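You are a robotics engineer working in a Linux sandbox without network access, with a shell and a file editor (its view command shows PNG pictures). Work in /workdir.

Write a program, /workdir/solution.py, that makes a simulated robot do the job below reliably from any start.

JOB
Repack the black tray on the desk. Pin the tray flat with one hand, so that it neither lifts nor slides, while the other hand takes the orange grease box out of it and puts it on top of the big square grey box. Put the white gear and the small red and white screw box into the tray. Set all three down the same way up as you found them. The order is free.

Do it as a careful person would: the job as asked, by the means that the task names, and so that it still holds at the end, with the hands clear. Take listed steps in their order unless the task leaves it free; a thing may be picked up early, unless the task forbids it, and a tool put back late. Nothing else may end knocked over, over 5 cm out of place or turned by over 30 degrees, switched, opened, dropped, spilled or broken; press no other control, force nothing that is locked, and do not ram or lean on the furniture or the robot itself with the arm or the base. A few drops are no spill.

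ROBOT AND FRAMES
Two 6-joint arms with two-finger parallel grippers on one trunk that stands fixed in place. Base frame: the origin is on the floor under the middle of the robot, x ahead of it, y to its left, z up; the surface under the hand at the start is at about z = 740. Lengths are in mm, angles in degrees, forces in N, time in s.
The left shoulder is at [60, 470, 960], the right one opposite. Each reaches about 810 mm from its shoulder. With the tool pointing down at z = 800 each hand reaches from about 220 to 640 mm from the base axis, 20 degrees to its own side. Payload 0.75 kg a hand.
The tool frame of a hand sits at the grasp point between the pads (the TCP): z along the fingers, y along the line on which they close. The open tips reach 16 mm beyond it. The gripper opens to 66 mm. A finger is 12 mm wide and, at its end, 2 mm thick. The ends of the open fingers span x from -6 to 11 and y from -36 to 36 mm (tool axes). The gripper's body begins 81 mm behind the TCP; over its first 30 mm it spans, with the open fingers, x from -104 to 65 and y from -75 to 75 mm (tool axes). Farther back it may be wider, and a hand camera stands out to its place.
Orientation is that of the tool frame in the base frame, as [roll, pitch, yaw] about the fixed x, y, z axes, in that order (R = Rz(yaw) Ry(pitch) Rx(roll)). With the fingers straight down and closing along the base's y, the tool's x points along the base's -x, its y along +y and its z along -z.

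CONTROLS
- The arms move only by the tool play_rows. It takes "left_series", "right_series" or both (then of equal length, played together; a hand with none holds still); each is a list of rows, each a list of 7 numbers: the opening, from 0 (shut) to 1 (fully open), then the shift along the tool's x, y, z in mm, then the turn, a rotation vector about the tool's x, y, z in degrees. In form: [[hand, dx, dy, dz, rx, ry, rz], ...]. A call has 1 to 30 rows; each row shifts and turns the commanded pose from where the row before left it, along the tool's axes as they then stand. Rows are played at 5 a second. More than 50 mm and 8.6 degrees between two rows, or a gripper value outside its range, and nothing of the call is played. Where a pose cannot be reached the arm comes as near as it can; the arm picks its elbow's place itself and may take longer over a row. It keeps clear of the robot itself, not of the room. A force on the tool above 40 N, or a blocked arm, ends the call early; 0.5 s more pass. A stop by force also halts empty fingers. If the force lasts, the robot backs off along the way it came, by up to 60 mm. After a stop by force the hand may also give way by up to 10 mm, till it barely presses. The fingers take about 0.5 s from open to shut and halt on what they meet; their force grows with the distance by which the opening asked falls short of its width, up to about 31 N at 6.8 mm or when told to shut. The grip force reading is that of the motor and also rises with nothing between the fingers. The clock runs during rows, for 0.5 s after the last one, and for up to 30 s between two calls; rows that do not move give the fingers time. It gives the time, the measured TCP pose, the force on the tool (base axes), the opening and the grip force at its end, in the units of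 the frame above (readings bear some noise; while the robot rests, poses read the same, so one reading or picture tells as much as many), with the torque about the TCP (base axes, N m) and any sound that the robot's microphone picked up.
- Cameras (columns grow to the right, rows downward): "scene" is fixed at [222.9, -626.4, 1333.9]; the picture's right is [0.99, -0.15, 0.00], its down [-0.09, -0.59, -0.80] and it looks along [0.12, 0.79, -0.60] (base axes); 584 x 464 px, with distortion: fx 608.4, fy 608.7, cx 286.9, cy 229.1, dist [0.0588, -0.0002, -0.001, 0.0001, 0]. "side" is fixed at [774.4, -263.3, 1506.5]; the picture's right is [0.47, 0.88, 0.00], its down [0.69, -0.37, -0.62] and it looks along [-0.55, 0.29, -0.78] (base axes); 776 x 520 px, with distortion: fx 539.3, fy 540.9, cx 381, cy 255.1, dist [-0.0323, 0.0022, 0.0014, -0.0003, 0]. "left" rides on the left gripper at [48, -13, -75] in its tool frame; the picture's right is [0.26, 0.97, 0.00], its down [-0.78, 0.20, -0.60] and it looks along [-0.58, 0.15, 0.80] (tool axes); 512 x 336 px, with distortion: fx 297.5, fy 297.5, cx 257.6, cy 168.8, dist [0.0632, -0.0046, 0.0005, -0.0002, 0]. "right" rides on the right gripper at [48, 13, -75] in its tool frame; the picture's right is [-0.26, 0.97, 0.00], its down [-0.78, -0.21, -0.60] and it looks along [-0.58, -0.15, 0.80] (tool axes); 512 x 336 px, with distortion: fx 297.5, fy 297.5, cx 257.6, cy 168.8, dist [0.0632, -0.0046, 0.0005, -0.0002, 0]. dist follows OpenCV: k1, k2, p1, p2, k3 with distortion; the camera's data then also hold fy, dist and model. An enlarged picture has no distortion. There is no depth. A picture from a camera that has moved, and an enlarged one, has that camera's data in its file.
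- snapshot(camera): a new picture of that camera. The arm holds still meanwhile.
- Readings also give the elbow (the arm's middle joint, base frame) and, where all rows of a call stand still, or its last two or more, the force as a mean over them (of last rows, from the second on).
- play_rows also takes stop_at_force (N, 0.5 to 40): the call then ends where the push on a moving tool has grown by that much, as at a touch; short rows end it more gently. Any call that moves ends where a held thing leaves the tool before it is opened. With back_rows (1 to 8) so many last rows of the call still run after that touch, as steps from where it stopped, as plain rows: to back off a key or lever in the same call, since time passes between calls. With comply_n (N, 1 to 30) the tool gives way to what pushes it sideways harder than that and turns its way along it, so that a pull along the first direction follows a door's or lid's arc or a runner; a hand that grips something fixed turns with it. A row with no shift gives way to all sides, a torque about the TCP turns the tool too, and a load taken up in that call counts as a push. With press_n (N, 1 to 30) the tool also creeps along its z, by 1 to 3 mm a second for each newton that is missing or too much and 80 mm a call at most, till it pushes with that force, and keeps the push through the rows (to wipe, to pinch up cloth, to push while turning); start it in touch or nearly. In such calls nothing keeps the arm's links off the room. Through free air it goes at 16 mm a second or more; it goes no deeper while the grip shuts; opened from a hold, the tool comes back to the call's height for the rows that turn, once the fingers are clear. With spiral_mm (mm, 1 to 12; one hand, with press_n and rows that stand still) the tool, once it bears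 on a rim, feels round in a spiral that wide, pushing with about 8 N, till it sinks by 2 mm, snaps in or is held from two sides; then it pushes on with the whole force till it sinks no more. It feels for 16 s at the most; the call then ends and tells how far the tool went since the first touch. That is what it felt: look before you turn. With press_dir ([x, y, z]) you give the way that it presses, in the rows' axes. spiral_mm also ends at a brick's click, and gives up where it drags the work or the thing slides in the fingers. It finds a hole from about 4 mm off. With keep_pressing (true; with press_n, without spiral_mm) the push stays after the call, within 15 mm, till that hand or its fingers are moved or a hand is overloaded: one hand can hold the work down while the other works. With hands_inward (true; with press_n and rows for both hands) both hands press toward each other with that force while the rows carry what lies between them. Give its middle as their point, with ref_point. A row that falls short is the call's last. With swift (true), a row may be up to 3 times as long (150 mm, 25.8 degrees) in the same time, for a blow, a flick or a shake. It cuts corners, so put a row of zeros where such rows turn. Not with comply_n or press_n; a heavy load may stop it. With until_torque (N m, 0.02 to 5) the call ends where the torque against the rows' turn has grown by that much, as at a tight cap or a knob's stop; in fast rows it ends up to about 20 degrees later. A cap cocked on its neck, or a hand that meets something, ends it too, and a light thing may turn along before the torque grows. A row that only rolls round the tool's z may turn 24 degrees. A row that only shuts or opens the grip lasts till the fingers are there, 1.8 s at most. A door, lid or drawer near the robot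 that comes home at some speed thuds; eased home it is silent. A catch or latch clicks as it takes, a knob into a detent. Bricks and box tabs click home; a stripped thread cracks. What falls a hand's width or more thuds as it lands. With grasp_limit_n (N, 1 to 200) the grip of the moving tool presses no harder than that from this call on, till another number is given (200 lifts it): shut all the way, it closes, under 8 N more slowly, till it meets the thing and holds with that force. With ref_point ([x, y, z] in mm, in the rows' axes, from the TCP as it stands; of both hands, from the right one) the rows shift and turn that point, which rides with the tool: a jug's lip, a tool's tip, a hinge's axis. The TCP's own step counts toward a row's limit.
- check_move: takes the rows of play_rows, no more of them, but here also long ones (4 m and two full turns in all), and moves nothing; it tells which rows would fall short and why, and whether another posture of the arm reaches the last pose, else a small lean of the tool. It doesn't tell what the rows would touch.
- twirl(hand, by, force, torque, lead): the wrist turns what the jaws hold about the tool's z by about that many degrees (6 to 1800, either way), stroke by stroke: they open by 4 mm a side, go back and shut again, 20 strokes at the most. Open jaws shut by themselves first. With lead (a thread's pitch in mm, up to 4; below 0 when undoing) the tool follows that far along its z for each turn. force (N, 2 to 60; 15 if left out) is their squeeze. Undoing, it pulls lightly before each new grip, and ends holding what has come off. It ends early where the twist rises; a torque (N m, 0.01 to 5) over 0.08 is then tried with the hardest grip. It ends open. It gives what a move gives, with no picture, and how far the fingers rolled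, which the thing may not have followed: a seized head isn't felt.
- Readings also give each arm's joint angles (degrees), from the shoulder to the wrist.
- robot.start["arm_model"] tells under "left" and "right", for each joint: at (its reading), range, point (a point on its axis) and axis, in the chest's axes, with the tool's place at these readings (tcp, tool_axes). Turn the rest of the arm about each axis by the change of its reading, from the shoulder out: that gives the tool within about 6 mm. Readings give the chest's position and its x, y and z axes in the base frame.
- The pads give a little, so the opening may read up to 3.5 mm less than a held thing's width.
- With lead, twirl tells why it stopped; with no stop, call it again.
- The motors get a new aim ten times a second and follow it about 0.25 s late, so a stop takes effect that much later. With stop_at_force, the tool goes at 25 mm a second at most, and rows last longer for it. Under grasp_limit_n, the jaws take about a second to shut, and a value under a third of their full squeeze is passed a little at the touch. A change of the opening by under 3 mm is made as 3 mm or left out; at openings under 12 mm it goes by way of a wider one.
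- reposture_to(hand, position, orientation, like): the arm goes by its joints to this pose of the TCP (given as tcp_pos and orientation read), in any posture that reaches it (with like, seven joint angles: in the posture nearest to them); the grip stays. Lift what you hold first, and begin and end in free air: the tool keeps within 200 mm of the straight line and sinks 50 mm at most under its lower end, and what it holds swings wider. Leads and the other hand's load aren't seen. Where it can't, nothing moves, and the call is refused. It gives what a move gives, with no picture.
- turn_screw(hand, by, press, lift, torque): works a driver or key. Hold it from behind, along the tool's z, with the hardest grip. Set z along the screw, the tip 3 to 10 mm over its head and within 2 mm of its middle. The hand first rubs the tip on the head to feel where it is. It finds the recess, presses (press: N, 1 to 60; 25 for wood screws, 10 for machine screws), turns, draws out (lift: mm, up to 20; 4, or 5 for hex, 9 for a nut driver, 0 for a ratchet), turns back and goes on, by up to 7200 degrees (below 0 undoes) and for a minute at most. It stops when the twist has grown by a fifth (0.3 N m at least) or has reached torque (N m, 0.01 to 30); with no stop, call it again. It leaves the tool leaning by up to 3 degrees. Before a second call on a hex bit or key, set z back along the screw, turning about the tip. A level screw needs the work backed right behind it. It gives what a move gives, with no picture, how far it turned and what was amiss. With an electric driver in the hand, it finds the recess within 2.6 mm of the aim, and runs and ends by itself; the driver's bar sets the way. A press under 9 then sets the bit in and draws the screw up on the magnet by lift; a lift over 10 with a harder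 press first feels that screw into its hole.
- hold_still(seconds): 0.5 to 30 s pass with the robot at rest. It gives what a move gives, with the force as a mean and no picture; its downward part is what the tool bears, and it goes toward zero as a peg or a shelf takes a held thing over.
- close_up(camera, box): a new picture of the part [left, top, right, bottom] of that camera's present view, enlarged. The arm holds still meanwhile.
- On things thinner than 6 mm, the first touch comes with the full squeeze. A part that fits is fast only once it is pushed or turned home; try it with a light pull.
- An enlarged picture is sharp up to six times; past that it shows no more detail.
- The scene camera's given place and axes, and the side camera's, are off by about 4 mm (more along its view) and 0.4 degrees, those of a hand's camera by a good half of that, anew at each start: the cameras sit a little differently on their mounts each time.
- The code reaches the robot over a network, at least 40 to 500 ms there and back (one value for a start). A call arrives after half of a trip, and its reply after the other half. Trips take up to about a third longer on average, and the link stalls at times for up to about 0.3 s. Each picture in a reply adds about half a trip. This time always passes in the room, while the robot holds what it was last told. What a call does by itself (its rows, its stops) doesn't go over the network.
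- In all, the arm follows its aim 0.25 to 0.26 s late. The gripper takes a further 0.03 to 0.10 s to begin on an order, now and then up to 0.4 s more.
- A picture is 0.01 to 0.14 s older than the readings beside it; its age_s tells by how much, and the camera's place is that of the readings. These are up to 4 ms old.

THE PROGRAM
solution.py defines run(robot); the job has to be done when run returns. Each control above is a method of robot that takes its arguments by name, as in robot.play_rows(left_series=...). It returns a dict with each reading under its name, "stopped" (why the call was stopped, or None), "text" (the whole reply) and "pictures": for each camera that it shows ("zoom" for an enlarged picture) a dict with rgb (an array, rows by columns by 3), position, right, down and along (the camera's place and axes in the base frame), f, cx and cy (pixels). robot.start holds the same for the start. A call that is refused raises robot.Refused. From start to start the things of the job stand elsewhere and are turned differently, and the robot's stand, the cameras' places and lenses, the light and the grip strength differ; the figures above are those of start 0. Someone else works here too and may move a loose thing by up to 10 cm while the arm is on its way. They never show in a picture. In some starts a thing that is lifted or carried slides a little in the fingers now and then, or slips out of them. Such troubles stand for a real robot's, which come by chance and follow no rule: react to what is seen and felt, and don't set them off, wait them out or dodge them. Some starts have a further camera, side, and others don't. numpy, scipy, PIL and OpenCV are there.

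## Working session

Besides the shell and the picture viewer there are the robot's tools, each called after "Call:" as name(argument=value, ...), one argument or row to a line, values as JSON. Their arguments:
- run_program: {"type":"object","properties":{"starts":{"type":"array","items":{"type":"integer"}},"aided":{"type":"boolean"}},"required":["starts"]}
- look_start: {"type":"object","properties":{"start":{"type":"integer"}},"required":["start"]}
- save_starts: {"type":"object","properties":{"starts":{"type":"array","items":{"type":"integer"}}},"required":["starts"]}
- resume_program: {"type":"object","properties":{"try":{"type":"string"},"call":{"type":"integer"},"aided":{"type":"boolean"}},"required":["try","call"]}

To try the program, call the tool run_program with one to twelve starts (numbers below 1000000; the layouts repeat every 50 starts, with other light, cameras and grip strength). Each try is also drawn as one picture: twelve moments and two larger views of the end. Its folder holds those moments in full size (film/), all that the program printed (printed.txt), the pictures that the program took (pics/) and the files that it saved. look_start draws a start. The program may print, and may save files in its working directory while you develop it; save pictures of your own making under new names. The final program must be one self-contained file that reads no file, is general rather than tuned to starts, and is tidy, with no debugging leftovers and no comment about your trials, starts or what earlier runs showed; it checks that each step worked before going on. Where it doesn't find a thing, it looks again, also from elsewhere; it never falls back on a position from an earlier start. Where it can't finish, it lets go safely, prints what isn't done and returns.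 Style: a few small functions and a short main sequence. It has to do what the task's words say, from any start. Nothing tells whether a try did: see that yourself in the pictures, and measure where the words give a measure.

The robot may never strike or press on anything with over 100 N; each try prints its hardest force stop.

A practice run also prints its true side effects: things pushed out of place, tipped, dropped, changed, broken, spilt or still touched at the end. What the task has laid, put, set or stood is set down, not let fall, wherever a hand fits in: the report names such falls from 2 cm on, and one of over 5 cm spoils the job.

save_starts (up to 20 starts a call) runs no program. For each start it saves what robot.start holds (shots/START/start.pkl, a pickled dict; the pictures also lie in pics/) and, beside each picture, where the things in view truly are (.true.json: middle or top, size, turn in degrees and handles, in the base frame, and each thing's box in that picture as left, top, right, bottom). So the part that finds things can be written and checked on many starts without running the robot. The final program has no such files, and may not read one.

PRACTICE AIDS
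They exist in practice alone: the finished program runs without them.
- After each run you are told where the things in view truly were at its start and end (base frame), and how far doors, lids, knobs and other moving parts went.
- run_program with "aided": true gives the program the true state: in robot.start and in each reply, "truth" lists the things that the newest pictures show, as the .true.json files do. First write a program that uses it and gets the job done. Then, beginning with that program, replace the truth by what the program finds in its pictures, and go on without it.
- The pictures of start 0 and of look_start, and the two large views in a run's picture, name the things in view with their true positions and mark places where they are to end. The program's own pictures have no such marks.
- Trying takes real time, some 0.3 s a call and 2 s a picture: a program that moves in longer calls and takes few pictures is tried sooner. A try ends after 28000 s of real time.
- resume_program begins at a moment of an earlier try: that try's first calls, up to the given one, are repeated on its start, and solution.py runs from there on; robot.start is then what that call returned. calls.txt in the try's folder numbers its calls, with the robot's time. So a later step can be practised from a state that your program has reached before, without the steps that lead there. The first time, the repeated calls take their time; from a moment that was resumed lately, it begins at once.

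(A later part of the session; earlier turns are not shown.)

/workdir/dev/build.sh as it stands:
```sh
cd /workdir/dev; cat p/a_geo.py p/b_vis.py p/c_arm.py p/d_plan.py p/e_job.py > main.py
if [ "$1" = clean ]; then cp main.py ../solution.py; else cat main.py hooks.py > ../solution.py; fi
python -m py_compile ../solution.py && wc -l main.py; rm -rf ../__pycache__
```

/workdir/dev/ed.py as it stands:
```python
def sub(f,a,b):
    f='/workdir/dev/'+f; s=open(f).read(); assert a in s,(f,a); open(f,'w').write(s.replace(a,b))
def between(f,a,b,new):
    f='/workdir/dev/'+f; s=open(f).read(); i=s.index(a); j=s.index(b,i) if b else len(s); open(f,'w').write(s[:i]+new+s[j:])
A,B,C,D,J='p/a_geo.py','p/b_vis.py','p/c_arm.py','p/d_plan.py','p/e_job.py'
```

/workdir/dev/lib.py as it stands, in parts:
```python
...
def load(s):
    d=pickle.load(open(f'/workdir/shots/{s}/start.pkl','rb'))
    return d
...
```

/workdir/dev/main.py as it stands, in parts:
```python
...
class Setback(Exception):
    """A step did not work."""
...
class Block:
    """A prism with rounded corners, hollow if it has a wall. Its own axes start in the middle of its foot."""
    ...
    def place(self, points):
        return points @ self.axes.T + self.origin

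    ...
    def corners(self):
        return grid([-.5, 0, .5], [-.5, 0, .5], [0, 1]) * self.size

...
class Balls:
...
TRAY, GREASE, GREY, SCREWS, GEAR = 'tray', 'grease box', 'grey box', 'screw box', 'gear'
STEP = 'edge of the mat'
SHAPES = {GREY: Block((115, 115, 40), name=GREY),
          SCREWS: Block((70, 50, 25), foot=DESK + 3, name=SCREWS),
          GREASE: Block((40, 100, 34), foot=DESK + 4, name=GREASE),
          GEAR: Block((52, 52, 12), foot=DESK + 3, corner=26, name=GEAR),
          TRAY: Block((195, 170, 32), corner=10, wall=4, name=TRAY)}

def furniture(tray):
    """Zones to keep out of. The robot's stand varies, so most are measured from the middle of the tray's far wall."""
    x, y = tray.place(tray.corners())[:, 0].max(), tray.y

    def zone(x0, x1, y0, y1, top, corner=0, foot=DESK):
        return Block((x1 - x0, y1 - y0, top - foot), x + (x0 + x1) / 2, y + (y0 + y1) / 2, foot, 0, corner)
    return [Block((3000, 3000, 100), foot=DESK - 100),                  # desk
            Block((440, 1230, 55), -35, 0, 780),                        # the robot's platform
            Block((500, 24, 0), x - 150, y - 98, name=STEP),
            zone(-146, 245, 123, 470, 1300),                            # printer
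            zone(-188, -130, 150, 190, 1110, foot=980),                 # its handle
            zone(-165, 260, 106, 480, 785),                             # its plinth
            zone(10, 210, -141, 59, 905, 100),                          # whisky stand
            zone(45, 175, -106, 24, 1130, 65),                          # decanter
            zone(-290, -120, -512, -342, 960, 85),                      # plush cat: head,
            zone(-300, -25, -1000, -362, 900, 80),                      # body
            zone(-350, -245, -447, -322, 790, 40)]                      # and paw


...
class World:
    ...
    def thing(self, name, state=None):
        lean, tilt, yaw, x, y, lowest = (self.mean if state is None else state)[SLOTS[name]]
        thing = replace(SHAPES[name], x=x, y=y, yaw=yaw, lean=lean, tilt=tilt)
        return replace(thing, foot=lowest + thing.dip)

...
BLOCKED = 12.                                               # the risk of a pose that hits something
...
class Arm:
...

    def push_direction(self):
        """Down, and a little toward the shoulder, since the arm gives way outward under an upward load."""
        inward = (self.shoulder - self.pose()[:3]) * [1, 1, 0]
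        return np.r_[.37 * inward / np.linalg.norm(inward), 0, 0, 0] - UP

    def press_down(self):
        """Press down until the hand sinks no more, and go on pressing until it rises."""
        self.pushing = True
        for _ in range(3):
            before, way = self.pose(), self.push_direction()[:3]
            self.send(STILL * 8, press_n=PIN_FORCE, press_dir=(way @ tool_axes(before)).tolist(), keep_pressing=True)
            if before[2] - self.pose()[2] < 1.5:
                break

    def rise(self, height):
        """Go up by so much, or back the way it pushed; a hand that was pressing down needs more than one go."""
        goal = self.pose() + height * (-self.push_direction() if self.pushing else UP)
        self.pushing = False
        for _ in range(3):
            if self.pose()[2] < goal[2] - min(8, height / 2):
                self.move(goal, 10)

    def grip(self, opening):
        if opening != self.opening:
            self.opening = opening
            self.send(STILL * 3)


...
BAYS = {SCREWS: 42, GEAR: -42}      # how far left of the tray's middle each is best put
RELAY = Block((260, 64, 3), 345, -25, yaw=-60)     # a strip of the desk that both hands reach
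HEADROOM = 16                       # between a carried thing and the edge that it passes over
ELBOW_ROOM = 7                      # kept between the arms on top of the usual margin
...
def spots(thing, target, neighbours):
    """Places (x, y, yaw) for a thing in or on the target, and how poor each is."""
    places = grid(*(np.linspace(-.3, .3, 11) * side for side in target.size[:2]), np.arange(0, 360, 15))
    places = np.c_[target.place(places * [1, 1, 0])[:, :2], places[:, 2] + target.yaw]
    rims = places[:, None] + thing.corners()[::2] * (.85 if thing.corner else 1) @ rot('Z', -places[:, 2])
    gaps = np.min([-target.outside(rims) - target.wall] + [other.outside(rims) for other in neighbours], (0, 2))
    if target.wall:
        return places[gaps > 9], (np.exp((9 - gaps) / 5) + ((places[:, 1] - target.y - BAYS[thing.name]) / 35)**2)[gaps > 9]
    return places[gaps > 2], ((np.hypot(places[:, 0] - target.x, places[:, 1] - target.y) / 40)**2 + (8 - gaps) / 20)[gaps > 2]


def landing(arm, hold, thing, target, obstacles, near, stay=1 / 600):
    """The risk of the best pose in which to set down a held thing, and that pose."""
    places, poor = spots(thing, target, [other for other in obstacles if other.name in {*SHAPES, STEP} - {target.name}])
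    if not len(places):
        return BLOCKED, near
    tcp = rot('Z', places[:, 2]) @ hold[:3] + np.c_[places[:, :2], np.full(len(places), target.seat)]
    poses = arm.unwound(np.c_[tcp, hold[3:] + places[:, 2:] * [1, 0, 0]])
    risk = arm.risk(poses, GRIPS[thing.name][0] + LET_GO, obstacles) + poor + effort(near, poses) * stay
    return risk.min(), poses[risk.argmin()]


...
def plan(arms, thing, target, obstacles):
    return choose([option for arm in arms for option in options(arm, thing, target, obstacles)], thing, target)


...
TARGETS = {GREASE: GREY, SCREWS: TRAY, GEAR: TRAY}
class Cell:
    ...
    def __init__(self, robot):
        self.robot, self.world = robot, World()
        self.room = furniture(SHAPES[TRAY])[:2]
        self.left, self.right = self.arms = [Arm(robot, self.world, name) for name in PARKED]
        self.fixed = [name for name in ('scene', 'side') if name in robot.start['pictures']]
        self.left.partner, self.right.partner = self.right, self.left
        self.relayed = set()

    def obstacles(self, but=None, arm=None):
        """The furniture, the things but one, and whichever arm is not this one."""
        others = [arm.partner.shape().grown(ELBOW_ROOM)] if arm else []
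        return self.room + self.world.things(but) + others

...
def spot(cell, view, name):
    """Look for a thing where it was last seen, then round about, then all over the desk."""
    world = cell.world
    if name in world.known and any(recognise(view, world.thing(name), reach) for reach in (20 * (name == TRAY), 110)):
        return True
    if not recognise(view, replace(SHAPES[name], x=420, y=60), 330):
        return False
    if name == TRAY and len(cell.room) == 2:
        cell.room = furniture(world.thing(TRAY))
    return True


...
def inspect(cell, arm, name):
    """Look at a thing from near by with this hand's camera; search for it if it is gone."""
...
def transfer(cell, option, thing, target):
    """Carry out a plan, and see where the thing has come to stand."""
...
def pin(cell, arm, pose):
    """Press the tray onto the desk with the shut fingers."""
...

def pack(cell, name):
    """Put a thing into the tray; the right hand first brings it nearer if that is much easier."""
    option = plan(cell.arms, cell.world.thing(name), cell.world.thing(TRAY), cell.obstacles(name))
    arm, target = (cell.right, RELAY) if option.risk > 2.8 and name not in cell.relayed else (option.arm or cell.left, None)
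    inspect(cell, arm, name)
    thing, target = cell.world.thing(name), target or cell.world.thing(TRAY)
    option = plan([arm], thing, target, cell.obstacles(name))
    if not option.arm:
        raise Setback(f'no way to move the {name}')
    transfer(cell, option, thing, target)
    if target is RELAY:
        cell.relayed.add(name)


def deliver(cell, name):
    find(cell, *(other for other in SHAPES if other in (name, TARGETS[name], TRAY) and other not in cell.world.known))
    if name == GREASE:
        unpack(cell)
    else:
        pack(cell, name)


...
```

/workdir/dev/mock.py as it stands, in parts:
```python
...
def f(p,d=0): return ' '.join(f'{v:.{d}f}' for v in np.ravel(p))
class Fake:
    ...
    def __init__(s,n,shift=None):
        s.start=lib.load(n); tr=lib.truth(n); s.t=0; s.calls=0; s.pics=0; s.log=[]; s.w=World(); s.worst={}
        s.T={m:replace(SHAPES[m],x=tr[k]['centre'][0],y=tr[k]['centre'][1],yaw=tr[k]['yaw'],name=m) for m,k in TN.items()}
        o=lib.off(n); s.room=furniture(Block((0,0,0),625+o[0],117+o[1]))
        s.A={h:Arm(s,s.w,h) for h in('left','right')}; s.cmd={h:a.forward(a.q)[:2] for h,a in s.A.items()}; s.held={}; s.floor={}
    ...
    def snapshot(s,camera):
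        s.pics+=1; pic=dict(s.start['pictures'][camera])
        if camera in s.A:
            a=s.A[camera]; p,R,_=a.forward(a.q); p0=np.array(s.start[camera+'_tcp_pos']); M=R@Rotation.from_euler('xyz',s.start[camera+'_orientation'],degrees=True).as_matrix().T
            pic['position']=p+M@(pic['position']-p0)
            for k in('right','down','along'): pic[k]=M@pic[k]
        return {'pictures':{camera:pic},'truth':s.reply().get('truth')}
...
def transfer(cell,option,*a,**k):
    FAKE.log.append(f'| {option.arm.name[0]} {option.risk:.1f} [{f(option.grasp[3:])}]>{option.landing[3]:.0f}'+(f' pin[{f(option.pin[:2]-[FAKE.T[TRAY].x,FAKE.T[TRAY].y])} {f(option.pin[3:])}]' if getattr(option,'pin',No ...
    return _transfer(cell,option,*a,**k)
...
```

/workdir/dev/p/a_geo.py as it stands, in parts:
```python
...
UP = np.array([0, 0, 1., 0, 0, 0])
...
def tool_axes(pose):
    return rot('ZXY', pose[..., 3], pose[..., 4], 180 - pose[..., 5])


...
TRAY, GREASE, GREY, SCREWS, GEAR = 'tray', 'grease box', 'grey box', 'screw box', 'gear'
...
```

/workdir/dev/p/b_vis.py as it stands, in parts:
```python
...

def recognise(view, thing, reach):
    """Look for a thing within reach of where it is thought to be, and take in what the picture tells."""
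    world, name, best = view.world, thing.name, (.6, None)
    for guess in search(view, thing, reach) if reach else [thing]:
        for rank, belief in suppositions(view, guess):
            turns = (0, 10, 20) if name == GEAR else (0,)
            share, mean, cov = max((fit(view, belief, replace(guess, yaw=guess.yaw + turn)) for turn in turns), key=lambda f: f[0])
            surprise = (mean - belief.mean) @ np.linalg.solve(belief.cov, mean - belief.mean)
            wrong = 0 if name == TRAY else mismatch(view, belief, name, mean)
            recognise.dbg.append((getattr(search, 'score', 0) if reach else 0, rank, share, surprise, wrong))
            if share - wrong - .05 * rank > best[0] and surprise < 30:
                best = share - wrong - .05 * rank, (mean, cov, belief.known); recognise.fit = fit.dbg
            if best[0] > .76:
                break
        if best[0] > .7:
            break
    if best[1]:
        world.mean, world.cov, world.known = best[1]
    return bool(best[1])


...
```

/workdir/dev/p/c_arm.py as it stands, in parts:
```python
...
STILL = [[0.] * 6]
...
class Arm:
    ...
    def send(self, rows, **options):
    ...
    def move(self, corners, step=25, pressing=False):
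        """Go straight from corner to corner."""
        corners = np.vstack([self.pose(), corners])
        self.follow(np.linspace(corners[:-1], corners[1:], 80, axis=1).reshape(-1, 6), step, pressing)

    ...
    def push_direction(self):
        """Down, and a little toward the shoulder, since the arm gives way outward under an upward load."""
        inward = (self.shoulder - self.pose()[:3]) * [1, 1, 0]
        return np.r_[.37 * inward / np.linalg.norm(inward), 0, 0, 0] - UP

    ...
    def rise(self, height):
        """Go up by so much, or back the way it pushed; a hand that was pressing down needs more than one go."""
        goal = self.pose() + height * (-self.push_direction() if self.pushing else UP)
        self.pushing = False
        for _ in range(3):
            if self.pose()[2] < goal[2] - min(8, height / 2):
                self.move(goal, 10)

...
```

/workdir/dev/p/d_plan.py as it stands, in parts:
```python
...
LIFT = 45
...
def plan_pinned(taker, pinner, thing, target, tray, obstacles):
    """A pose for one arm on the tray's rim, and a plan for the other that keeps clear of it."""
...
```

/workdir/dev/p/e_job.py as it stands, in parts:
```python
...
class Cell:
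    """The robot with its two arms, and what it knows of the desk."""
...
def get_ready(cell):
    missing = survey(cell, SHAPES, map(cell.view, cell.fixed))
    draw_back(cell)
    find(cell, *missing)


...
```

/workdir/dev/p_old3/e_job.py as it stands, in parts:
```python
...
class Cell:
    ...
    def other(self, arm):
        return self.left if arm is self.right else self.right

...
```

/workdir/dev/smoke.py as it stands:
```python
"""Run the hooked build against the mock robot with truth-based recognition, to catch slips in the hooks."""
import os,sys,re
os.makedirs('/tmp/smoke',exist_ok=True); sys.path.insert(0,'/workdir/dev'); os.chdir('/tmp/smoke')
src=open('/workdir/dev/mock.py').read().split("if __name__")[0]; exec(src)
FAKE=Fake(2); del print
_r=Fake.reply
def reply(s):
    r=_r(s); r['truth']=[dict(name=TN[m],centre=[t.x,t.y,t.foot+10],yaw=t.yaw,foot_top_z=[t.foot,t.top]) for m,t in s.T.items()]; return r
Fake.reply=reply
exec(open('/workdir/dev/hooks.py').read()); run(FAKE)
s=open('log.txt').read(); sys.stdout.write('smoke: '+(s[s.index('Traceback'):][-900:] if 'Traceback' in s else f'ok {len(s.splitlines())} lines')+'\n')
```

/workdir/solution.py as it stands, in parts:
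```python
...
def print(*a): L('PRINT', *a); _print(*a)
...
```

```bash
cd /workdir/dev; python - <<'E'
from ed import *
sub(A,"STEP = 'edge of the mat'\n","")
sub(A,"""            Block((500, 24, 0), x - 150, y - 98, name=STEP),
""","")
between(A,'def furniture(tray):','    def zone(','''def landmark(tray):
    """The middle of the tray's far wall. The robot's stand varies, so the room is measured from there."""
    return tray.place(tray.corners())[:, 0].max(), tray.y


def relay(x, y):
    """A free patch of the desk that both hands reach. The edge of the mat runs across its middle."""
    return Block((160, 280, 3), x - 268, y - 98)


def furniture(x, y):
    """Zones to keep out of."""
''')
sub(D,"if other.name in {*SHAPES, STEP} - {target.name}])","if other.name in {*SHAPES} - {target.name}])")
sub(D,"RELAY = Block((260, 64, 3), 345, -25, yaw=-60)     # a strip of the desk that both hands reach\n","")
between(D,"    if target.wall:\n        return places[gaps > 9]","def landing",'''    x, y, yaw = places.T
    if target.name == GREY:
        return places[gaps > 2], ((np.hypot(x - target.x, y - target.y) / 40)**2 + (8 - gaps) / 20)[gaps > 2]
    if target.name == TRAY:
        poor = np.exp((9 - gaps) / 5) + ((y - target.y - BAYS[thing.name]) / 35)**2
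    else:       # the relay: off the mat's edge, midway between the arms, a box pointing at the left shoulder
        gaps = np.minimum(gaps, np.abs(y - target.y) - 36)
        poor = np.exp((9 - gaps) / 10) / 2 + (y / 55)**2 + (thing.name == SCREWS) * np.sin(np.radians(yaw + 60))**2
    return places[gaps > 9], poor[gaps > 9]


''')
sub(J,"        self.room = furniture(SHAPES[TRAY])[:2]\n","        self.room, self.relay = furniture(0, 0)[:2], None\n")
sub(J,"        self.relayed = set()\n","        self.relays = dict.fromkeys(TARGETS, 0)\n")
sub(J,"""    if name == TRAY and len(cell.room) == 2:
        cell.room = furniture(world.thing(TRAY))
""","""    if name == TRAY and not cell.relay:
        anchor = landmark(world.thing(TRAY))
        cell.room, cell.relay = furniture(*anchor), relay(*anchor)
""")
between(J,'def pack(cell, name):','def deliver','''def pack(cell, name):
    """Put a thing into the tray; the right hand first brings it nearer if that is much easier."""
    def best(arms, target):
        return plan(arms, cell.world.thing(name), target, cell.obstacles(name))
    option = best(cell.arms, cell.world.thing(TRAY))
    nearer = option.risk > 2.8 + 4 * cell.relays[name] and best([cell.right], cell.relay).risk < min(option.risk + 1, BLOCKED)
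    arm = cell.right if nearer else option.arm or cell.left
    inspect(cell, arm, name)
    target = cell.relay if nearer else cell.world.thing(TRAY)
    option = best([arm], target)
    if not option.arm:
        raise Setback(f'no way to move the {name}')
    transfer(cell, option, cell.world.thing(name), target)
    cell.relays[name] += nearer


''')
sub('mock.py',"furniture(Block((0,0,0),625+o[0],117+o[1]))","furniture(625+o[0],117+o[1])")
sub('mock.py',"+(f' pin[","+(f'@{f(option.landing[:2])}' if option.arm.name=='right' else '')+(f' pin[")
E
grep -n "furniture\|RELAY" *.py | grep -v main.py | cut -c1-140
sh build.sh; export OMP_NUM_THREADS=1 OPENBLAS_NUM_THREADS=1; timeout 570 python mock.py > mock.out; grep -c ' ok ' mock.out; grep -v ' ok ' mock.out | cut -c1-300; grep '!' mock.out | cut -c1-300;  awk '{print}' mock.out | grep -E '\| r ' | sed 's/pin\[[^]]*\]//; s/| [0-9]*s [0-9]*c [0-9]*p cpu[0-9]*//' | cut -c1-190
```

```text
exp4.py:14:    cell.room = furniture(cell.world.thing(TRAY)); draw_back(cell); dice = np.random.default_rng(1); out = []
mock.py:14:        o=lib.off(n); s.room=furniture(625+o[0],117+o[1])
t_p2.py:7:    room=furniture(T[TRAY]); obst=room+[t for n,t in T.items() if n!=name]
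t_plan.py:19:    return L,Rr,T,furniture(T[TRAY])
t_room.py:6:    for b in furniture(Block((1,1,1),540+o[0],117+o[1]))[5:7]:
1150 main.py
50
 5 ok  | l 8.9 [0 -5 42]>22 pin[-79 -5 159 -49 -41] NO left grease box 0.33 !the grease box is not under the left hand | l 7.7 [-0 -10 35]>22 pin[-79 -5 159 -49 -41] NO left grease box 0.33 | r 1.1 [36 0 7]>120@339 18 | l 1.4 [-60 0 21]>-0 | r 1.7 [71 0 7]>75@318 18 | l 3.0 [-105 0 28]>-45 | 286s 13
 0 ok  | l 7.8 [-0 -20 21]>16  | l 1.6 [-38 0 28]>15 | r 1.7 [94 0 7]>90@319 18 | l 2.3 [-120 0 28]>-45  e52 64 
 5 ok  | l 8.9 [0 -5 42]>22  NO left grease box 0.33 !the grease box is not under the left hand | l 7.7 [-0 -10 35]>22 pin[-79 -5 159 -49 -41] NO left grease box 0.33 | r 1.1 [36 0 7]>120@33
 6 ok  | l 4.8 [-0 -5 14]>-39  | l 2.6 [-184 0 7]>30 | r 1.7 [70 0 0]>75@345 -31 | l 2.1 [-45 0 14]>-60  e62 71 
 7 ok  | l 4.4 [0 0 14]>-42  | l 1.4 [-72 0 21]>30 | r 1.9 [65 0 -7]>60@337 -30 | l 1.7 [-60 0 14]>-60  e56 63 
 8 ok  | l 4.0 [0 0 14]>14  | l 1.5 [-112 0 21]>30 | r 1.7 [191 0 14]>180@272 -31 | l 1.8 [-150 0 14]>-60  e56 73 
 9 ok  | l 6.0 [-0 -15 28]>10  | r 1.2 [29 0 14]>105@367 17 | l 1.5 [-75 0 14]>0 | r 1.7 [-36 0 14]>60@317 17 | l 3.2 [30 0 28]>-45  e48 62 
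11 ok  | l 4.0 [0 0 14]>-19  | l 1.9 [-57 0 14]>30 | r 1.7 [82 0 -7]>75@307 -30 | l 2.0 [75 0 -7]>105  e56 69 
12 ok  | l 4.5 [0 0 21]>58  | l 1.6 [-102 0 21]>30 | r 1.8 [119 0 -7]>150@375 -31 | l 1.7 [-60 0 21]>-75  e52 59 
14 ok  | l 4.9 [0 0 14]>-49  | l 1.5 [-127 0 21]>30 | r 2.1 [26 0 -21]>-30@282 -34 | l 1.9 [30 0 -7]>105  e56 73 
15 ok  | l 3.9 [0 0 14]>41  | l 2.0 [-48 0 7]>30 | r 1.7 [72 0 -7]>60@298 -30 | l 2.0 [-90 0 14]>-60  e56 71 
17 ok  | l 4.8 [0 -5 21]>0  | r 1.7 [5 0 0]>90@319 -31 | l 1.5 [-90 0 21]>30 | l 1.8 [-55 0 21]>-60  e55 59 
18 ok  | l 5.5 [0 0 42]>49  | l 1.7 [-24 0 21]>15 | r 3.0 [-32 0 21]>120@398 16 NO right grey box 0.33 | r 4.4 [90 0 35]>45@515 27  e56 47 
19 ok  | l 4.1 [0 0 14]>-11  | l 1.7 [-8 0 14]>30 | r 1.9 [72 0 -14]>120@325 -29 | l 2.0 [-60 0 14]>-60  e56 65 
22 ok  | l 4.1 [0 0 14]>52  | l 1.7 [-56 0 7]>30 | r 1.8 [52 0 -14]>30@281 -30 | l 2.0 [-120 0 14]>-60  e56 67 
23 ok  | l 4.4 [0 0 14]>-37  | l 1.4 [-7 0 7]>30 | r 1.7 [189 0 14]>180@272 -31 | l 2.1 [30 0 -14]>120  e56 73 
25 ok  | l 5.4 [0 0 42]>44  | l 1.7 [-66 0 21]>-0 | r 3.4 [55 0 7]>60@395 -83 | l 3.1 [-30 0 35]>-45  e56 52 
26 ok  NO left grease box 0.33 | l 4.1 [0 0 14]>73  | l 1.5 [-99 0 14]>30 | r 1.8 [46 0 -14]>30@281 -30 | l 2.0 [-120 0 14]>-60  e56 67 
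27 ok  | l 5.7 [91 -20 7]>41  | l 1.7 [-19 0 7]>16 | r 1.9 [55 0 -7]>45@291 -41 | l 2.1 [75 0 -7]>106  e59 63 
28 ok  | l 4.1 [-3 -0 7]>-48  | l 1.6 [-8 0 7]>27 | r 1.7 [63 0 -7]>60@319 -29 | l 1.7 [-90 0 7]>-78  e56 66 
32 ok  | l 6.4 [-0 -15 28]>11  | l 1.6 [-85 -0 21]>15 | r 1.8 [60 0 -14]>-60@330 17 | l 2.5 [30 0 28]>-45  e53 67 
33 ok  | l 2.3 [-91 0 7]>-118  | l 1.6 [-121 0 21]>14 | r 2.1 [69 0 -7]>75@328 -46 | l 2.3 [-75 0 14]>-76  e56 58 
34 ok  | l 5.5 [0 0 42]>28  | l 2.0 [-73 0 28]>15 | r 3.6 [53 0 0]>90@386 -81 | l 3.5 [-60 0 28]>-60  e54 52 
35 ok  | l 4.0 [0 0 14]>42  | r 1.7 [178 0 7]>120@298 -33 | l 1.3 [-60 0 14]>30 | r 1.7 [62 0 0]>60@345 -31 | l 2.0 [90 -0 -14]>120  e56 71 
37 ok  | l 5.4 [0 -5 21]>-6  | r 1.4 [185 0 0]>105@328 -31 | l 1.9 [-75 0 21]>15 | r 1.9 [49 0 -7]>75@319 -30 | l 2.5 [-75 0 21]>-75  e55 59 
39 ok  | l 4.6 [-184 -15 -7]>-198  | r 1.3 [35 0 -14]>-60@319 -32 | l 1.3 [-60 0 14]>26 | r 1.9 [34 0 -21]>0@274 -29 | l 2.0 [30 0 -14]>116  e64 60 
40 ok  | l 4.5 [0 0 21]>68  | l 1.6 [-79 0 21]>30 | r 1.7 [134 0 -14]>165@383 -31 | l 1.7 [-45 0 21]>-75  e52 59 
41 ok  | l 5.3 [0 0 28]>22  | l 1.4 [-96 0 21]>30 | r 1.7 [54 0 0]>60@367 -31 | l 1.7 [-60 0 21]>-60  e57 59 
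42 ok  | l 4.9 [0 0 14]>-45  | l 1.4 [-97 0 14]>30 | r 1.9 [57 0 -7]>90@317 -30 | l 2.3 [90 0 -7]>90  e54 68 
43 ok  | l 3.9 [0 0 14]>15  | r 2.6 [113 0 14]>90@269 -48 | l 1.7 [-90 0 14]>30 | l 2.1 [97 -0 -21]>120  e56 73 
46 ok  | l 4.0 [0 0 14]>34  | r 2.9 [97 8 14]>120@293 -40 | l 1.4 [-60 0 14]>30 | r 1.7 [60 0 0]>60@345 -31 | l 2.0 [90 0 -14]>120  e56 71 
47 ok  | l 8.7 [-89 20 7]>-121  | l 1.8 [-98 0 28]>16 | r 3.6 [75 0 0]>75@361 -83 | l 2.6 [-45 0 35]>-29  e42 57 
```

```bash
cd /workdir/dev; python - <<'E'
from ed import *
sub(D,"+ (y / 55)**2 + (thing.name == SCREWS) * np.sin(np.radians(yaw + 60))**2","+ (np.hypot(x - target.x + 20, y) / 55)**2\n        poor += (thing.name == SCREWS) * np.sin(np.radians(yaw + 60))**2")
E
cat > exp_rel.py <<'E'

def run(robot):
    cell = Cell(robot); arm = cell.right; world = cell.world
    get_ready(cell)
    def tray():
        t = next(t for t in robot.snapshot(camera='right')['truth'] if t['name'] == 'tool tray' and 'centre' in t)
        return np.r_[t['centre'][:2], t['yaw']]
    inspect(cell, arm, GREASE)
    grease, grey, tr = map(world.thing, (GREASE, GREY, TRAY))
    option = plan_pinned(cell.left, arm, grease, grey, tr, cell.obstacles(GREASE))
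    pose = option.pin; first = None
    inward = (arm.shoulder - pose[:3])[:2]; inward /= np.linalg.norm(inward); across = np.array([-inward[1], inward[0]])
    def ratio(r, step=10):
        def f():
            way = np.r_[-r * inward, 1, 0, 0, 0]
            goal = arm.pose() + 45 * way; arm.pushing = False
            for _ in range(3):
                if arm.pose()[2] < goal[2] - 20: arm.move(goal, step)
        return f
    def ease(n):
        def f():
            way = arm.push_direction()[:3]
            arm.send(STILL * 10, press_n=n, press_dir=(way @ tool_axes(arm.pose())).tolist())
            arm.rise(LIFT)
        return f
    out = [f'pin {np.round(pose - [tr.x, tr.y, 0, 0, 0, 0])}']
    for name, f in dict(base=ratio(.37), r7=ratio(.7), r11=ratio(1.1), ease=ease(1), fast=ratio(.37, 45), fast7=ratio(.7, 45)).items():
        a = tray(); first = a if first is None else first
        pin(cell, arm, pose + np.r_[(a - first)[:2], 0, 0, 0, 0])
        robot.hold_still(seconds=3)
        b = tray(); f(); c = tray()
        out.append(f'{name} {(b - a)[:2] @ inward:.1f}/{(c - b)[:2] @ inward:.1f},{(c - b)[:2] @ across:.1f}')
    print(' | '.join(out))
E
cat p/a_geo.py p/b_vis.py p/c_arm.py p/d_plan.py p/e_job.py exp_rel.py > ../solution.py; sed -i 's/^def recognise(view, thing, reach):/def recognise(view, thing, reach):\n    recognise.dbg = []/' ../solution.py; python -m py_compile ../solution.py; rm -rf ../__pycache__
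```

```text
(no output)
```

Call:
run_program(
  starts=[159,150,177,163],
  aided=true,
)

```text
start 159: the program ran to its end; ended at 133 s after 72 calls; force stops 0; side effects: none; picture: runs/022_start159/film.png
truly, at the start (base frame, mm): tool tray middle [540.0, 67.0, 756.0], turned -90.0 degrees; grease box middle [530.0, 5.0, 761.0], turned -90.0 degrees; hotend box middle [331.0, 140.0, 760.0], turned 145.0 degrees; printed gear middle [452.0, -166.0, 753.0], turned 54.0 degrees; tool tray top [540.0, 67.0, 744.0], turned -90.0 degrees; screw box middle [307.0, -83.0, 755.0], turned 29.0 degrees; printer door middle [475.0, 360.0, 1046.0], turned to 0.0 degrees (shut 0.0, open 115.0); printer stop button middle [473.0, 355.0, 821.0], slid to -0.0 (shut 0.0, open 3.0); bodkin middle [500.0, -64.0, 747.0], turned 5.0 degrees; printer start button middle [473.0, 395.0, 821.0], slid to -0.0 (shut 0.0, open 3.0); build plate middle [644.0, 375.0, 916.0], turned -90.0 degrees; decanter middle [735.0, 26.0, 999.0], turned -75.0 degrees; printer model dial middle [463.0, 460.0, 818.0], turned to -60.0 degrees (shut -60.0, open 60.0); ruler middle [580.0, -105.0, 745.0], turned -86.0 degrees; printer heated bed middle [677.0, 375.0, 908.0], slid to -0.0 (shut 0.0, open 252.0); whisky glass middle [699.0, -4.0, 799.0], turned -90.0 degrees
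truly, at the end (base frame, mm): tool tray middle [545.0, 72.0, 756.0], turned -90.0 degrees; grease box middle [535.0, 10.0, 761.0], turned -90.0 degrees; hotend box middle [331.0, 140.0, 760.0], turned 145.0 degrees; printed gear middle [452.0, -166.0, 753.0], turned 54.0 degrees; tool tray top [545.0, 72.0, 744.0], turned -90.0 degrees; screw box middle [307.0, -83.0, 755.0], turned 29.0 degrees; bodkin middle [500.0, -64.0, 747.0], turned 5.0 degrees; ruler middle [580.0, -105.0, 745.0], turned -86.0 degrees; whisky glass middle [699.0, -4.0, 799.0], turned -90.0 degrees; printer door middle [475.0, 360.0, 1046.0], turned to 0.0 degrees (shut 0.0, open 115.0); whisky stand middle [735.0, 26.0, 822.0], turned -90.0 degrees; decanter middle [735.0, 26.0, 999.0], turned -75.0 degrees; whisky glass middle [763.0, 56.0, 798.0], turned -90.0 degrees; printer stop button middle [473.0, 355.0, 821.0], slid to -0.0 (shut 0.0, open 3.0); printer start button middle [473.0, 395.0, 821.0], slid to -0.0 (shut 0.0, open 3.0); printer model dial middle [463.0, 460.0, 818.0], turned to -60.0 degrees (shut -60.0, open 60.0)
truly, parts that move: printer door turns from 0 (shut) to 115 (open) degrees: 0 at the start, 0 to 0 on the way, 0 at the end; printer stop button slides from 0 (shut) to 3 (open) mm: -0 at the start, -0 to -0 on the way, -0 at the end; printer start button slides from 0 (shut) to 3 (open) mm: -0 at the start, -0 to -0 on the way, -0 at the end; printer model dial turns from -60 (shut) to 60 (open) degrees: -60 at the start, -60 to -60 on the way, -60 at the end; printer heated bed slides from 0 (shut) to 252 (open) mm: -0 at the start, -0 to -0 on the way, -0 at the end; printer power switch turns from -18 (shut) to 18 (open) degrees: -18 at the start, -18 to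 -18 on the way, -18 at the end; desk vise crank turns from 0 (shut) to 360 (open) degrees: 0 at the start, 0 to 0 on the way, 0 at the end; feeder second feed button slides from 0 (shut) to 3 (open) mm: -0 at the start, -0 to -0 on the way, -0 at the end
pin [-82. -93. 782.  46. -26.  56.] | base -1.4/2.8,-0.2 | r7 -2.2/-0.7,0.8 | r11 -1.4/-2.2,-0.6 | ease -0.7/1.4,-0.1 | fast -0.8/2.2,0.6 | fast7 -2.2/-2.1,0.8

start 150: the program ran to its end; ended at 148 s after 73 calls; force stops 0; side effects: none; picture: runs/022_start150/film.png
truly, at the start (base frame, mm): tool tray middle [540.0, 67.0, 756.0], turned -90.0 degrees; grease box middle [530.0, 5.0, 761.0], turned -90.0 degrees; hotend box middle [317.0, 184.0, 760.0], turned 16.0 degrees; printed gear middle [346.0, -185.0, 753.0], turned -116.0 degrees; tool tray top [540.0, 67.0, 744.0], turned -90.0 degrees; screw box middle [318.0, -84.0, 755.0], turned 142.0 degrees; printer door middle [475.0, 360.0, 1046.0], turned to -0.0 degrees (shut 0.0, open 115.0); bodkin middle [500.0, -64.0, 747.0], turned 5.0 degrees; printer stop button middle [474.0, 355.0, 821.0], slid to -0.0 (shut 0.0, open 3.0); printer start button middle [474.0, 395.0, 821.0], slid to -0.0 (shut 0.0, open 3.0); ruler middle [580.0, -105.0, 745.0], turned -86.0 degrees; printer model dial middle [463.0, 460.0, 818.0], turned to -60.0 degrees (shut -60.0, open 60.0); build plate middle [644.0, 375.0, 916.0], turned -90.0 degrees; desk vise crank middle [660.0, -374.0, 933.0], turned to 0.0 degrees (shut 0.0, open 360.0); decanter middle [735.0, 26.0, 999.0], turned -75.0 degrees; printer heated bed middle [677.0, 375.0, 908.0], slid to -0.0 (shut 0.0, open 252.0)
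truly, at the end (base frame, mm): tool tray middle [548.0, 79.0, 756.0], turned -90.0 degrees; grease box middle [538.0, 17.0, 761.0], turned -90.0 degrees; hotend box middle [317.0, 184.0, 760.0], turned 16.0 degrees; printed gear middle [346.0, -185.0, 753.0], turned -116.0 degrees; tool tray top [548.0, 79.0, 744.0], turned -90.0 degrees; screw box middle [318.0, -84.0, 755.0], turned 142.0 degrees; bodkin middle [500.0, -64.0, 747.0], turned 5.0 degrees; ruler middle [580.0, -105.0, 745.0], turned -86.0 degrees; whisky glass middle [699.0, -4.0, 799.0], turned -90.0 degrees; printer door middle [475.0, 360.0, 1046.0], turned to -0.0 degrees (shut 0.0, open 115.0); whisky stand middle [735.0, 26.0, 822.0], turned -90.0 degrees; printer stop button middle [474.0, 355.0, 821.0], slid to -0.0 (shut 0.0, open 3.0); whisky glass middle [763.0, 56.0, 798.0], turned -90.0 degrees; decanter middle [735.0, 26.0, 999.0], turned -75.0 degrees; printer start button middle [474.0, 395.0, 821.0], slid to -0.0 (shut 0.0, open 3.0); printer model dial middle [463.0, 460.0, 818.0], turned to -60.0 degrees (shut -60.0, open 60.0)
truly, parts that move: printer door turns from 0 (shut) to 115 (open) degrees: -0 at the start, -0 to -0 on the way, -0 at the end; printer stop button slides from 0 (shut) to 3 (open) mm: -0 at the start, -0 to -0 on the way, -0 at the end; printer start button slides from 0 (shut) to 3 (open) mm: -0 at the start, -0 to -0 on the way, -0 at the end; printer model dial turns from -60 (shut) to 60 (open) degrees: -60 at the start, -60 to -60 on the way, -60 at the end; desk vise crank turns from 0 (shut) to 360 (open) degrees: 0 at the start, 0 to 0 on the way, 0 at the end; printer heated bed slides from 0 (shut) to 252 (open) mm: -0 at the start, -0 to -0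 on the way, -0 at the end; printer power switch turns from -18 (shut) to 18 (open) degrees: -18 at the start, -18 to -18 on the way, -18 at the end
pin [-79. -25. 780. 159. -49. -41.] | base 0.0/1.4,-0.2 | r7 0.0/-0.8,-0.6 | r11 -0.6/-14.4,-1.0 | ease 0.0/0.8,0.6 | fast -0.8/0.0,0.0 | fast7 0.0/0.0,0.0

start 177: the program ran to its end; ended at 148 s after 71 calls; force stops 0; side effects: none; picture: runs/022_start177/film.png
truly, at the start (base frame, mm): tool tray middle [459.0, 106.0, 756.0], turned 1.0 degrees; grease box middle [521.0, 97.0, 761.0], turned 1.0 degrees; hotend box middle [266.0, 131.0, 760.0], turned -94.0 degrees; printed gear middle [282.0, -145.0, 753.0], turned 85.0 degrees; tool tray top [459.0, 106.0, 744.0], turned 1.0 degrees; screw box middle [285.0, -46.0, 755.0], turned 161.0 degrees; printer door middle [425.0, 410.0, 1046.0], turned to 0.0 degrees (shut 0.0, open 115.0); printer stop button middle [423.0, 405.0, 821.0], slid to -0.0 (shut 0.0, open 3.0); printer start button middle [423.0, 445.0, 821.0], slid to -0.0 (shut 0.0, open 3.0); bodkin middle [450.0, -14.0, 747.0], turned 5.0 degrees; build plate middle [594.0, 425.0, 916.0], turned -90.0 degrees; ruler middle [530.0, -55.0, 745.0], turned -86.0 degrees; desk vise crank middle [610.0, -324.0, 933.0], turned to 0.0 degrees (shut 0.0, open 360.0); decanter middle [685.0, 76.0, 999.0], turned -75.0 degrees; printer heated bed middle [627.0, 425.0, 908.0], slid to -0.0 (shut 0.0, open 252.0); printer model dial middle [413.0, 510.0, 818.0], turned to -60.0 degrees (shut -60.0, open 60.0)
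truly, at the end (base frame, mm): tool tray middle [466.0, 114.0, 756.0], turned 1.0 degrees; grease box middle [528.0, 105.0, 761.0], turned 1.0 degrees; hotend box middle [266.0, 131.0, 760.0], turned -94.0 degrees; printed gear middle [282.0, -145.0, 753.0], turned 85.0 degrees; tool tray top [466.0, 114.0, 744.0], turned 1.0 degrees; screw box middle [285.0, -46.0, 755.0], turned 161.0 degrees; bodkin middle [450.0, -14.0, 747.0], turned 5.0 degrees; ruler middle [530.0, -55.0, 745.0], turned -86.0 degrees; printer door middle [425.0, 410.0, 1046.0], turned to 0.0 degrees (shut 0.0, open 115.0); whisky glass middle [649.0, 46.0, 799.0], turned -90.0 degrees; whisky stand middle [685.0, 76.0, 822.0], turned -90.0 degrees; printer stop button middle [423.0, 405.0, 821.0], slid to -0.0 (shut 0.0, open 3.0); whisky glass middle [713.0, 106.0, 798.0], turned -90.0 degrees; decanter middle [685.0, 76.0, 999.0], turned -75.0 degrees; printer start button middle [423.0, 445.0, 821.0], slid to -0.0 (shut 0.0, open 3.0); printer model dial middle [413.0, 510.0, 818.0], turned to -60.0 degrees (shut -60.0, open 60.0)
truly, parts that move: printer door turns from 0 (shut) to 115 (open) degrees: 0 at the start, 0 to 0 on the way, 0 at the end; printer stop button slides from 0 (shut) to 3 (open) mm: -0 at the start, -0 to -0 on the way, -0 at the end; printer start button slides from 0 (shut) to 3 (open) mm: -0 at the start, -0 to -0 on the way, -0 at the end; desk vise crank turns from 0 (shut) to 360 (open) degrees: 0 at the start, 0 to 0 on the way, 0 at the end; printer heated bed slides from 0 (shut) to 252 (open) mm: -0 at the start, -0 to -0 on the way, -0 at the end; printer model dial turns from -60 (shut) to 60 (open) degrees: -60 at the start, -60 to -60 on the way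, -60 at the end; desk vise cam lever turns from 0 (shut) to 70 (open) degrees: -0 at the start, -0 to -0 on the way, -0 at the end; salt lamp button slides from 0 (shut) to 3 (open) mm: -0 at the start, -0 to -0 on the way, -0 at the end
pin [-62. -72. 780. -41.  42. -31.] | base -1.4/2.8,-0.5 | r7 -1.4/0.0,0.0 | r11 -1.4/-9.2,1.1 | ease -1.4/2.8,-0.5 | fast -1.9/1.4,-0.3 | fast7 -0.8/0.0,0.0

start 163: the program ran to its end; ended at 137 s after 73 calls; force stops 0; side effects: none; picture: runs/022_start163/film.png
truly, at the start (base frame, mm): tool tray middle [540.0, 124.0, 756.0], turned 89.0 degrees; grease box middle [551.0, 186.0, 761.0], turned 89.0 degrees; hotend box middle [373.0, 87.0, 760.0], turned -174.0 degrees; printed gear middle [324.0, -119.0, 753.0], turned 111.0 degrees; tool tray top [540.0, 124.0, 744.0], turned 89.0 degrees; screw box middle [378.0, -30.0, 755.0], turned -105.0 degrees; printer door middle [475.0, 410.0, 1046.0], turned to 0.0 degrees (shut 0.0, open 115.0); bodkin middle [500.0, -14.0, 747.0], turned 5.0 degrees; printer model dial middle [463.0, 510.0, 818.0], turned to -60.0 degrees (shut -60.0, open 60.0); build plate middle [644.0, 425.0, 916.0], turned -90.0 degrees; ruler middle [580.0, -55.0, 745.0], turned -86.0 degrees; filament tube middle [650.0, 218.0, 1297.0]; desk vise crank middle [660.0, -324.0, 933.0], turned to 0.0 degrees (shut 0.0, open 360.0); printer heated bed middle [677.0, 425.0, 908.0], slid to -0.0 (shut 0.0, open 252.0); decanter stopper middle [735.0, 78.0, 1104.0], turned -75.0 degrees; decanter middle [735.0, 76.0, 999.0], turned -75.0 degrees
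truly, at the end (base frame, mm): tool tray middle [548.0, 129.0, 756.0], turned 90.0 degrees; grease box middle [558.0, 192.0, 761.0], turned 90.0 degrees; hotend box middle [373.0, 87.0, 760.0], turned -174.0 degrees; printed gear middle [324.0, -119.0, 753.0], turned 111.0 degrees; tool tray top [548.0, 129.0, 744.0], turned 90.0 degrees; screw box middle [378.0, -30.0, 755.0], turned -105.0 degrees; bodkin middle [500.0, -14.0, 747.0], turned 5.0 degrees; ruler middle [580.0, -55.0, 745.0], turned -86.0 degrees; whisky glass middle [699.0, 46.0, 799.0], turned -90.0 degrees; whisky stand middle [735.0, 76.0, 822.0], turned -90.0 degrees; whisky glass middle [763.0, 106.0, 798.0], turned -90.0 degrees; decanter middle [735.0, 76.0, 999.0], turned -75.0 degrees; printer door middle [475.0, 410.0, 1046.0], turned to 0.0 degrees (shut 0.0, open 115.0); salt lamp middle [815.0, -126.0, 834.0], turned -90.0 degrees; decanter stopper middle [735.0, 78.0, 1104.0], turned -75.0 degrees; printer model dial middle [463.0, 510.0, 818.0], turned to -60.0 degrees (shut -60.0, open 60.0)
truly, parts that move: printer door turns from 0 (shut) to 115 (open) degrees: 0 at the start, 0 to 0 on the way, 0 at the end; printer model dial turns from -60 (shut) to 60 (open) degrees: -60 at the start, -60 to -60 on the way, -60 at the end; desk vise crank turns from 0 (shut) to 360 (open) degrees: 0 at the start, 0 to 0 on the way, 0 at the end; printer heated bed slides from 0 (shut) to 252 (open) mm: -0 at the start, -0 to -0 on the way, -0 at the end; printer power switch turns from -18 (shut) to 18 (open) degrees: -18 at the start, -18 to -18 on the way, -18 at the end; desk vise cam lever turns from 0 (shut) to 70 (open) degrees: -0 at the start, -0 to -0 on the way, -0 at the end
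pin [-42. -82. 779. -21.  50.   0.] | base -1.4/1.4,-0.1 | r7 -0.6/-6.4,-0.2 | r11 -0.6/-0.6,0.8 | ease 0.0/1.4,-0.1 | fast -1.4/0.0,0.0 | fast7 0.0/-0.6,0.8
```

```bash
cd /workdir/dev; python - <<'E'
from ed import *
sub(C,'''    def push_direction(self):
        """Down, and a little toward the shoulder, since the arm gives way outward under an upward load."""
        inward = (self.shoulder - self.pose()[:3]) * [1, 1, 0]
        return np.r_[.37 * inward / np.linalg.norm(inward), 0, 0, 0] - UP
''','''    def push_direction(self, slant):
        """Down, and a little toward the shoulder, since the arm gives way outward under an upward load."""
        inward = (self.shoulder - self.pose()[:3]) * [1, 1, 0]
        return np.r_[slant * inward / np.linalg.norm(inward), 0, 0, 0] - UP
''')
sub(C,"self.push_direction()[:3]","self.push_direction(.37)[:3]")
between(C,"    def rise(self, height):","    def grip(",'''    def rise(self, height):
        """Go up by so much, in more than one go if the hand was pressing. A push ends briskly, so as not to drag."""
        way, step = (-self.push_direction(.5), 45) if self.pushing else (UP, 10)
        goal, self.pushing = self.pose() + height * way, False
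        for _ in range(3):
            if self.pose()[2] < goal[2] - min(8, height / 2):
                self.move(goal, step)

''')
E
sh build.sh; export OMP_NUM_THREADS=1 OPENBLAS_NUM_THREADS=1; python smoke.py 2>&1 | tail -5; python mock.py 18 25 47 9 | cut -c1-250
```

```text
1151 main.py
smoke: ok 118 lines
18 ok  | l 5.5 [0 0 42]>49 pin[63 -95 -82 42 -31] | l 1.7 [-24 0 21]>15 | r 3.6 [58 0 -7]>60@339 -80 | l 2.3 [-60 0 28]>-60 | 192s 91c 24p cpu5 e56 49 
25 ok  | l 5.4 [0 0 42]>44 pin[63 -95 -82 42 -31] | l 1.6 [-66 0 21]>-0 | r 3.4 [55 0 7]>60@337 -83 | l 3.1 [-30 0 35]>-45 | 187s 91c 23p cpu6 e56 49 
47 ok  | l 8.7 [-89 20 7]>-121 pin[-66 -72 -19 50 0] | l 1.9 [-98 0 28]>16 | r 3.6 [75 0 0]>75@332 -83 | l 2.7 [-15 0 35]>-44 | 192s 93c 23p cpu4 e42 57 
 9 ok  | l 6.2 [-0 -15 28]>10 pin[-83 -85 46 -26 56] | r 1.5 [29 0 -14]>-60@358 17 | l 1.5 [-60 0 14]>0 | r 1.7 [-36 0 14]>75@337 17 | l 3.4 [45 0 21]>-60 l:gear fall 1 | 235s 111c 28p cpu7 e45 60 
```

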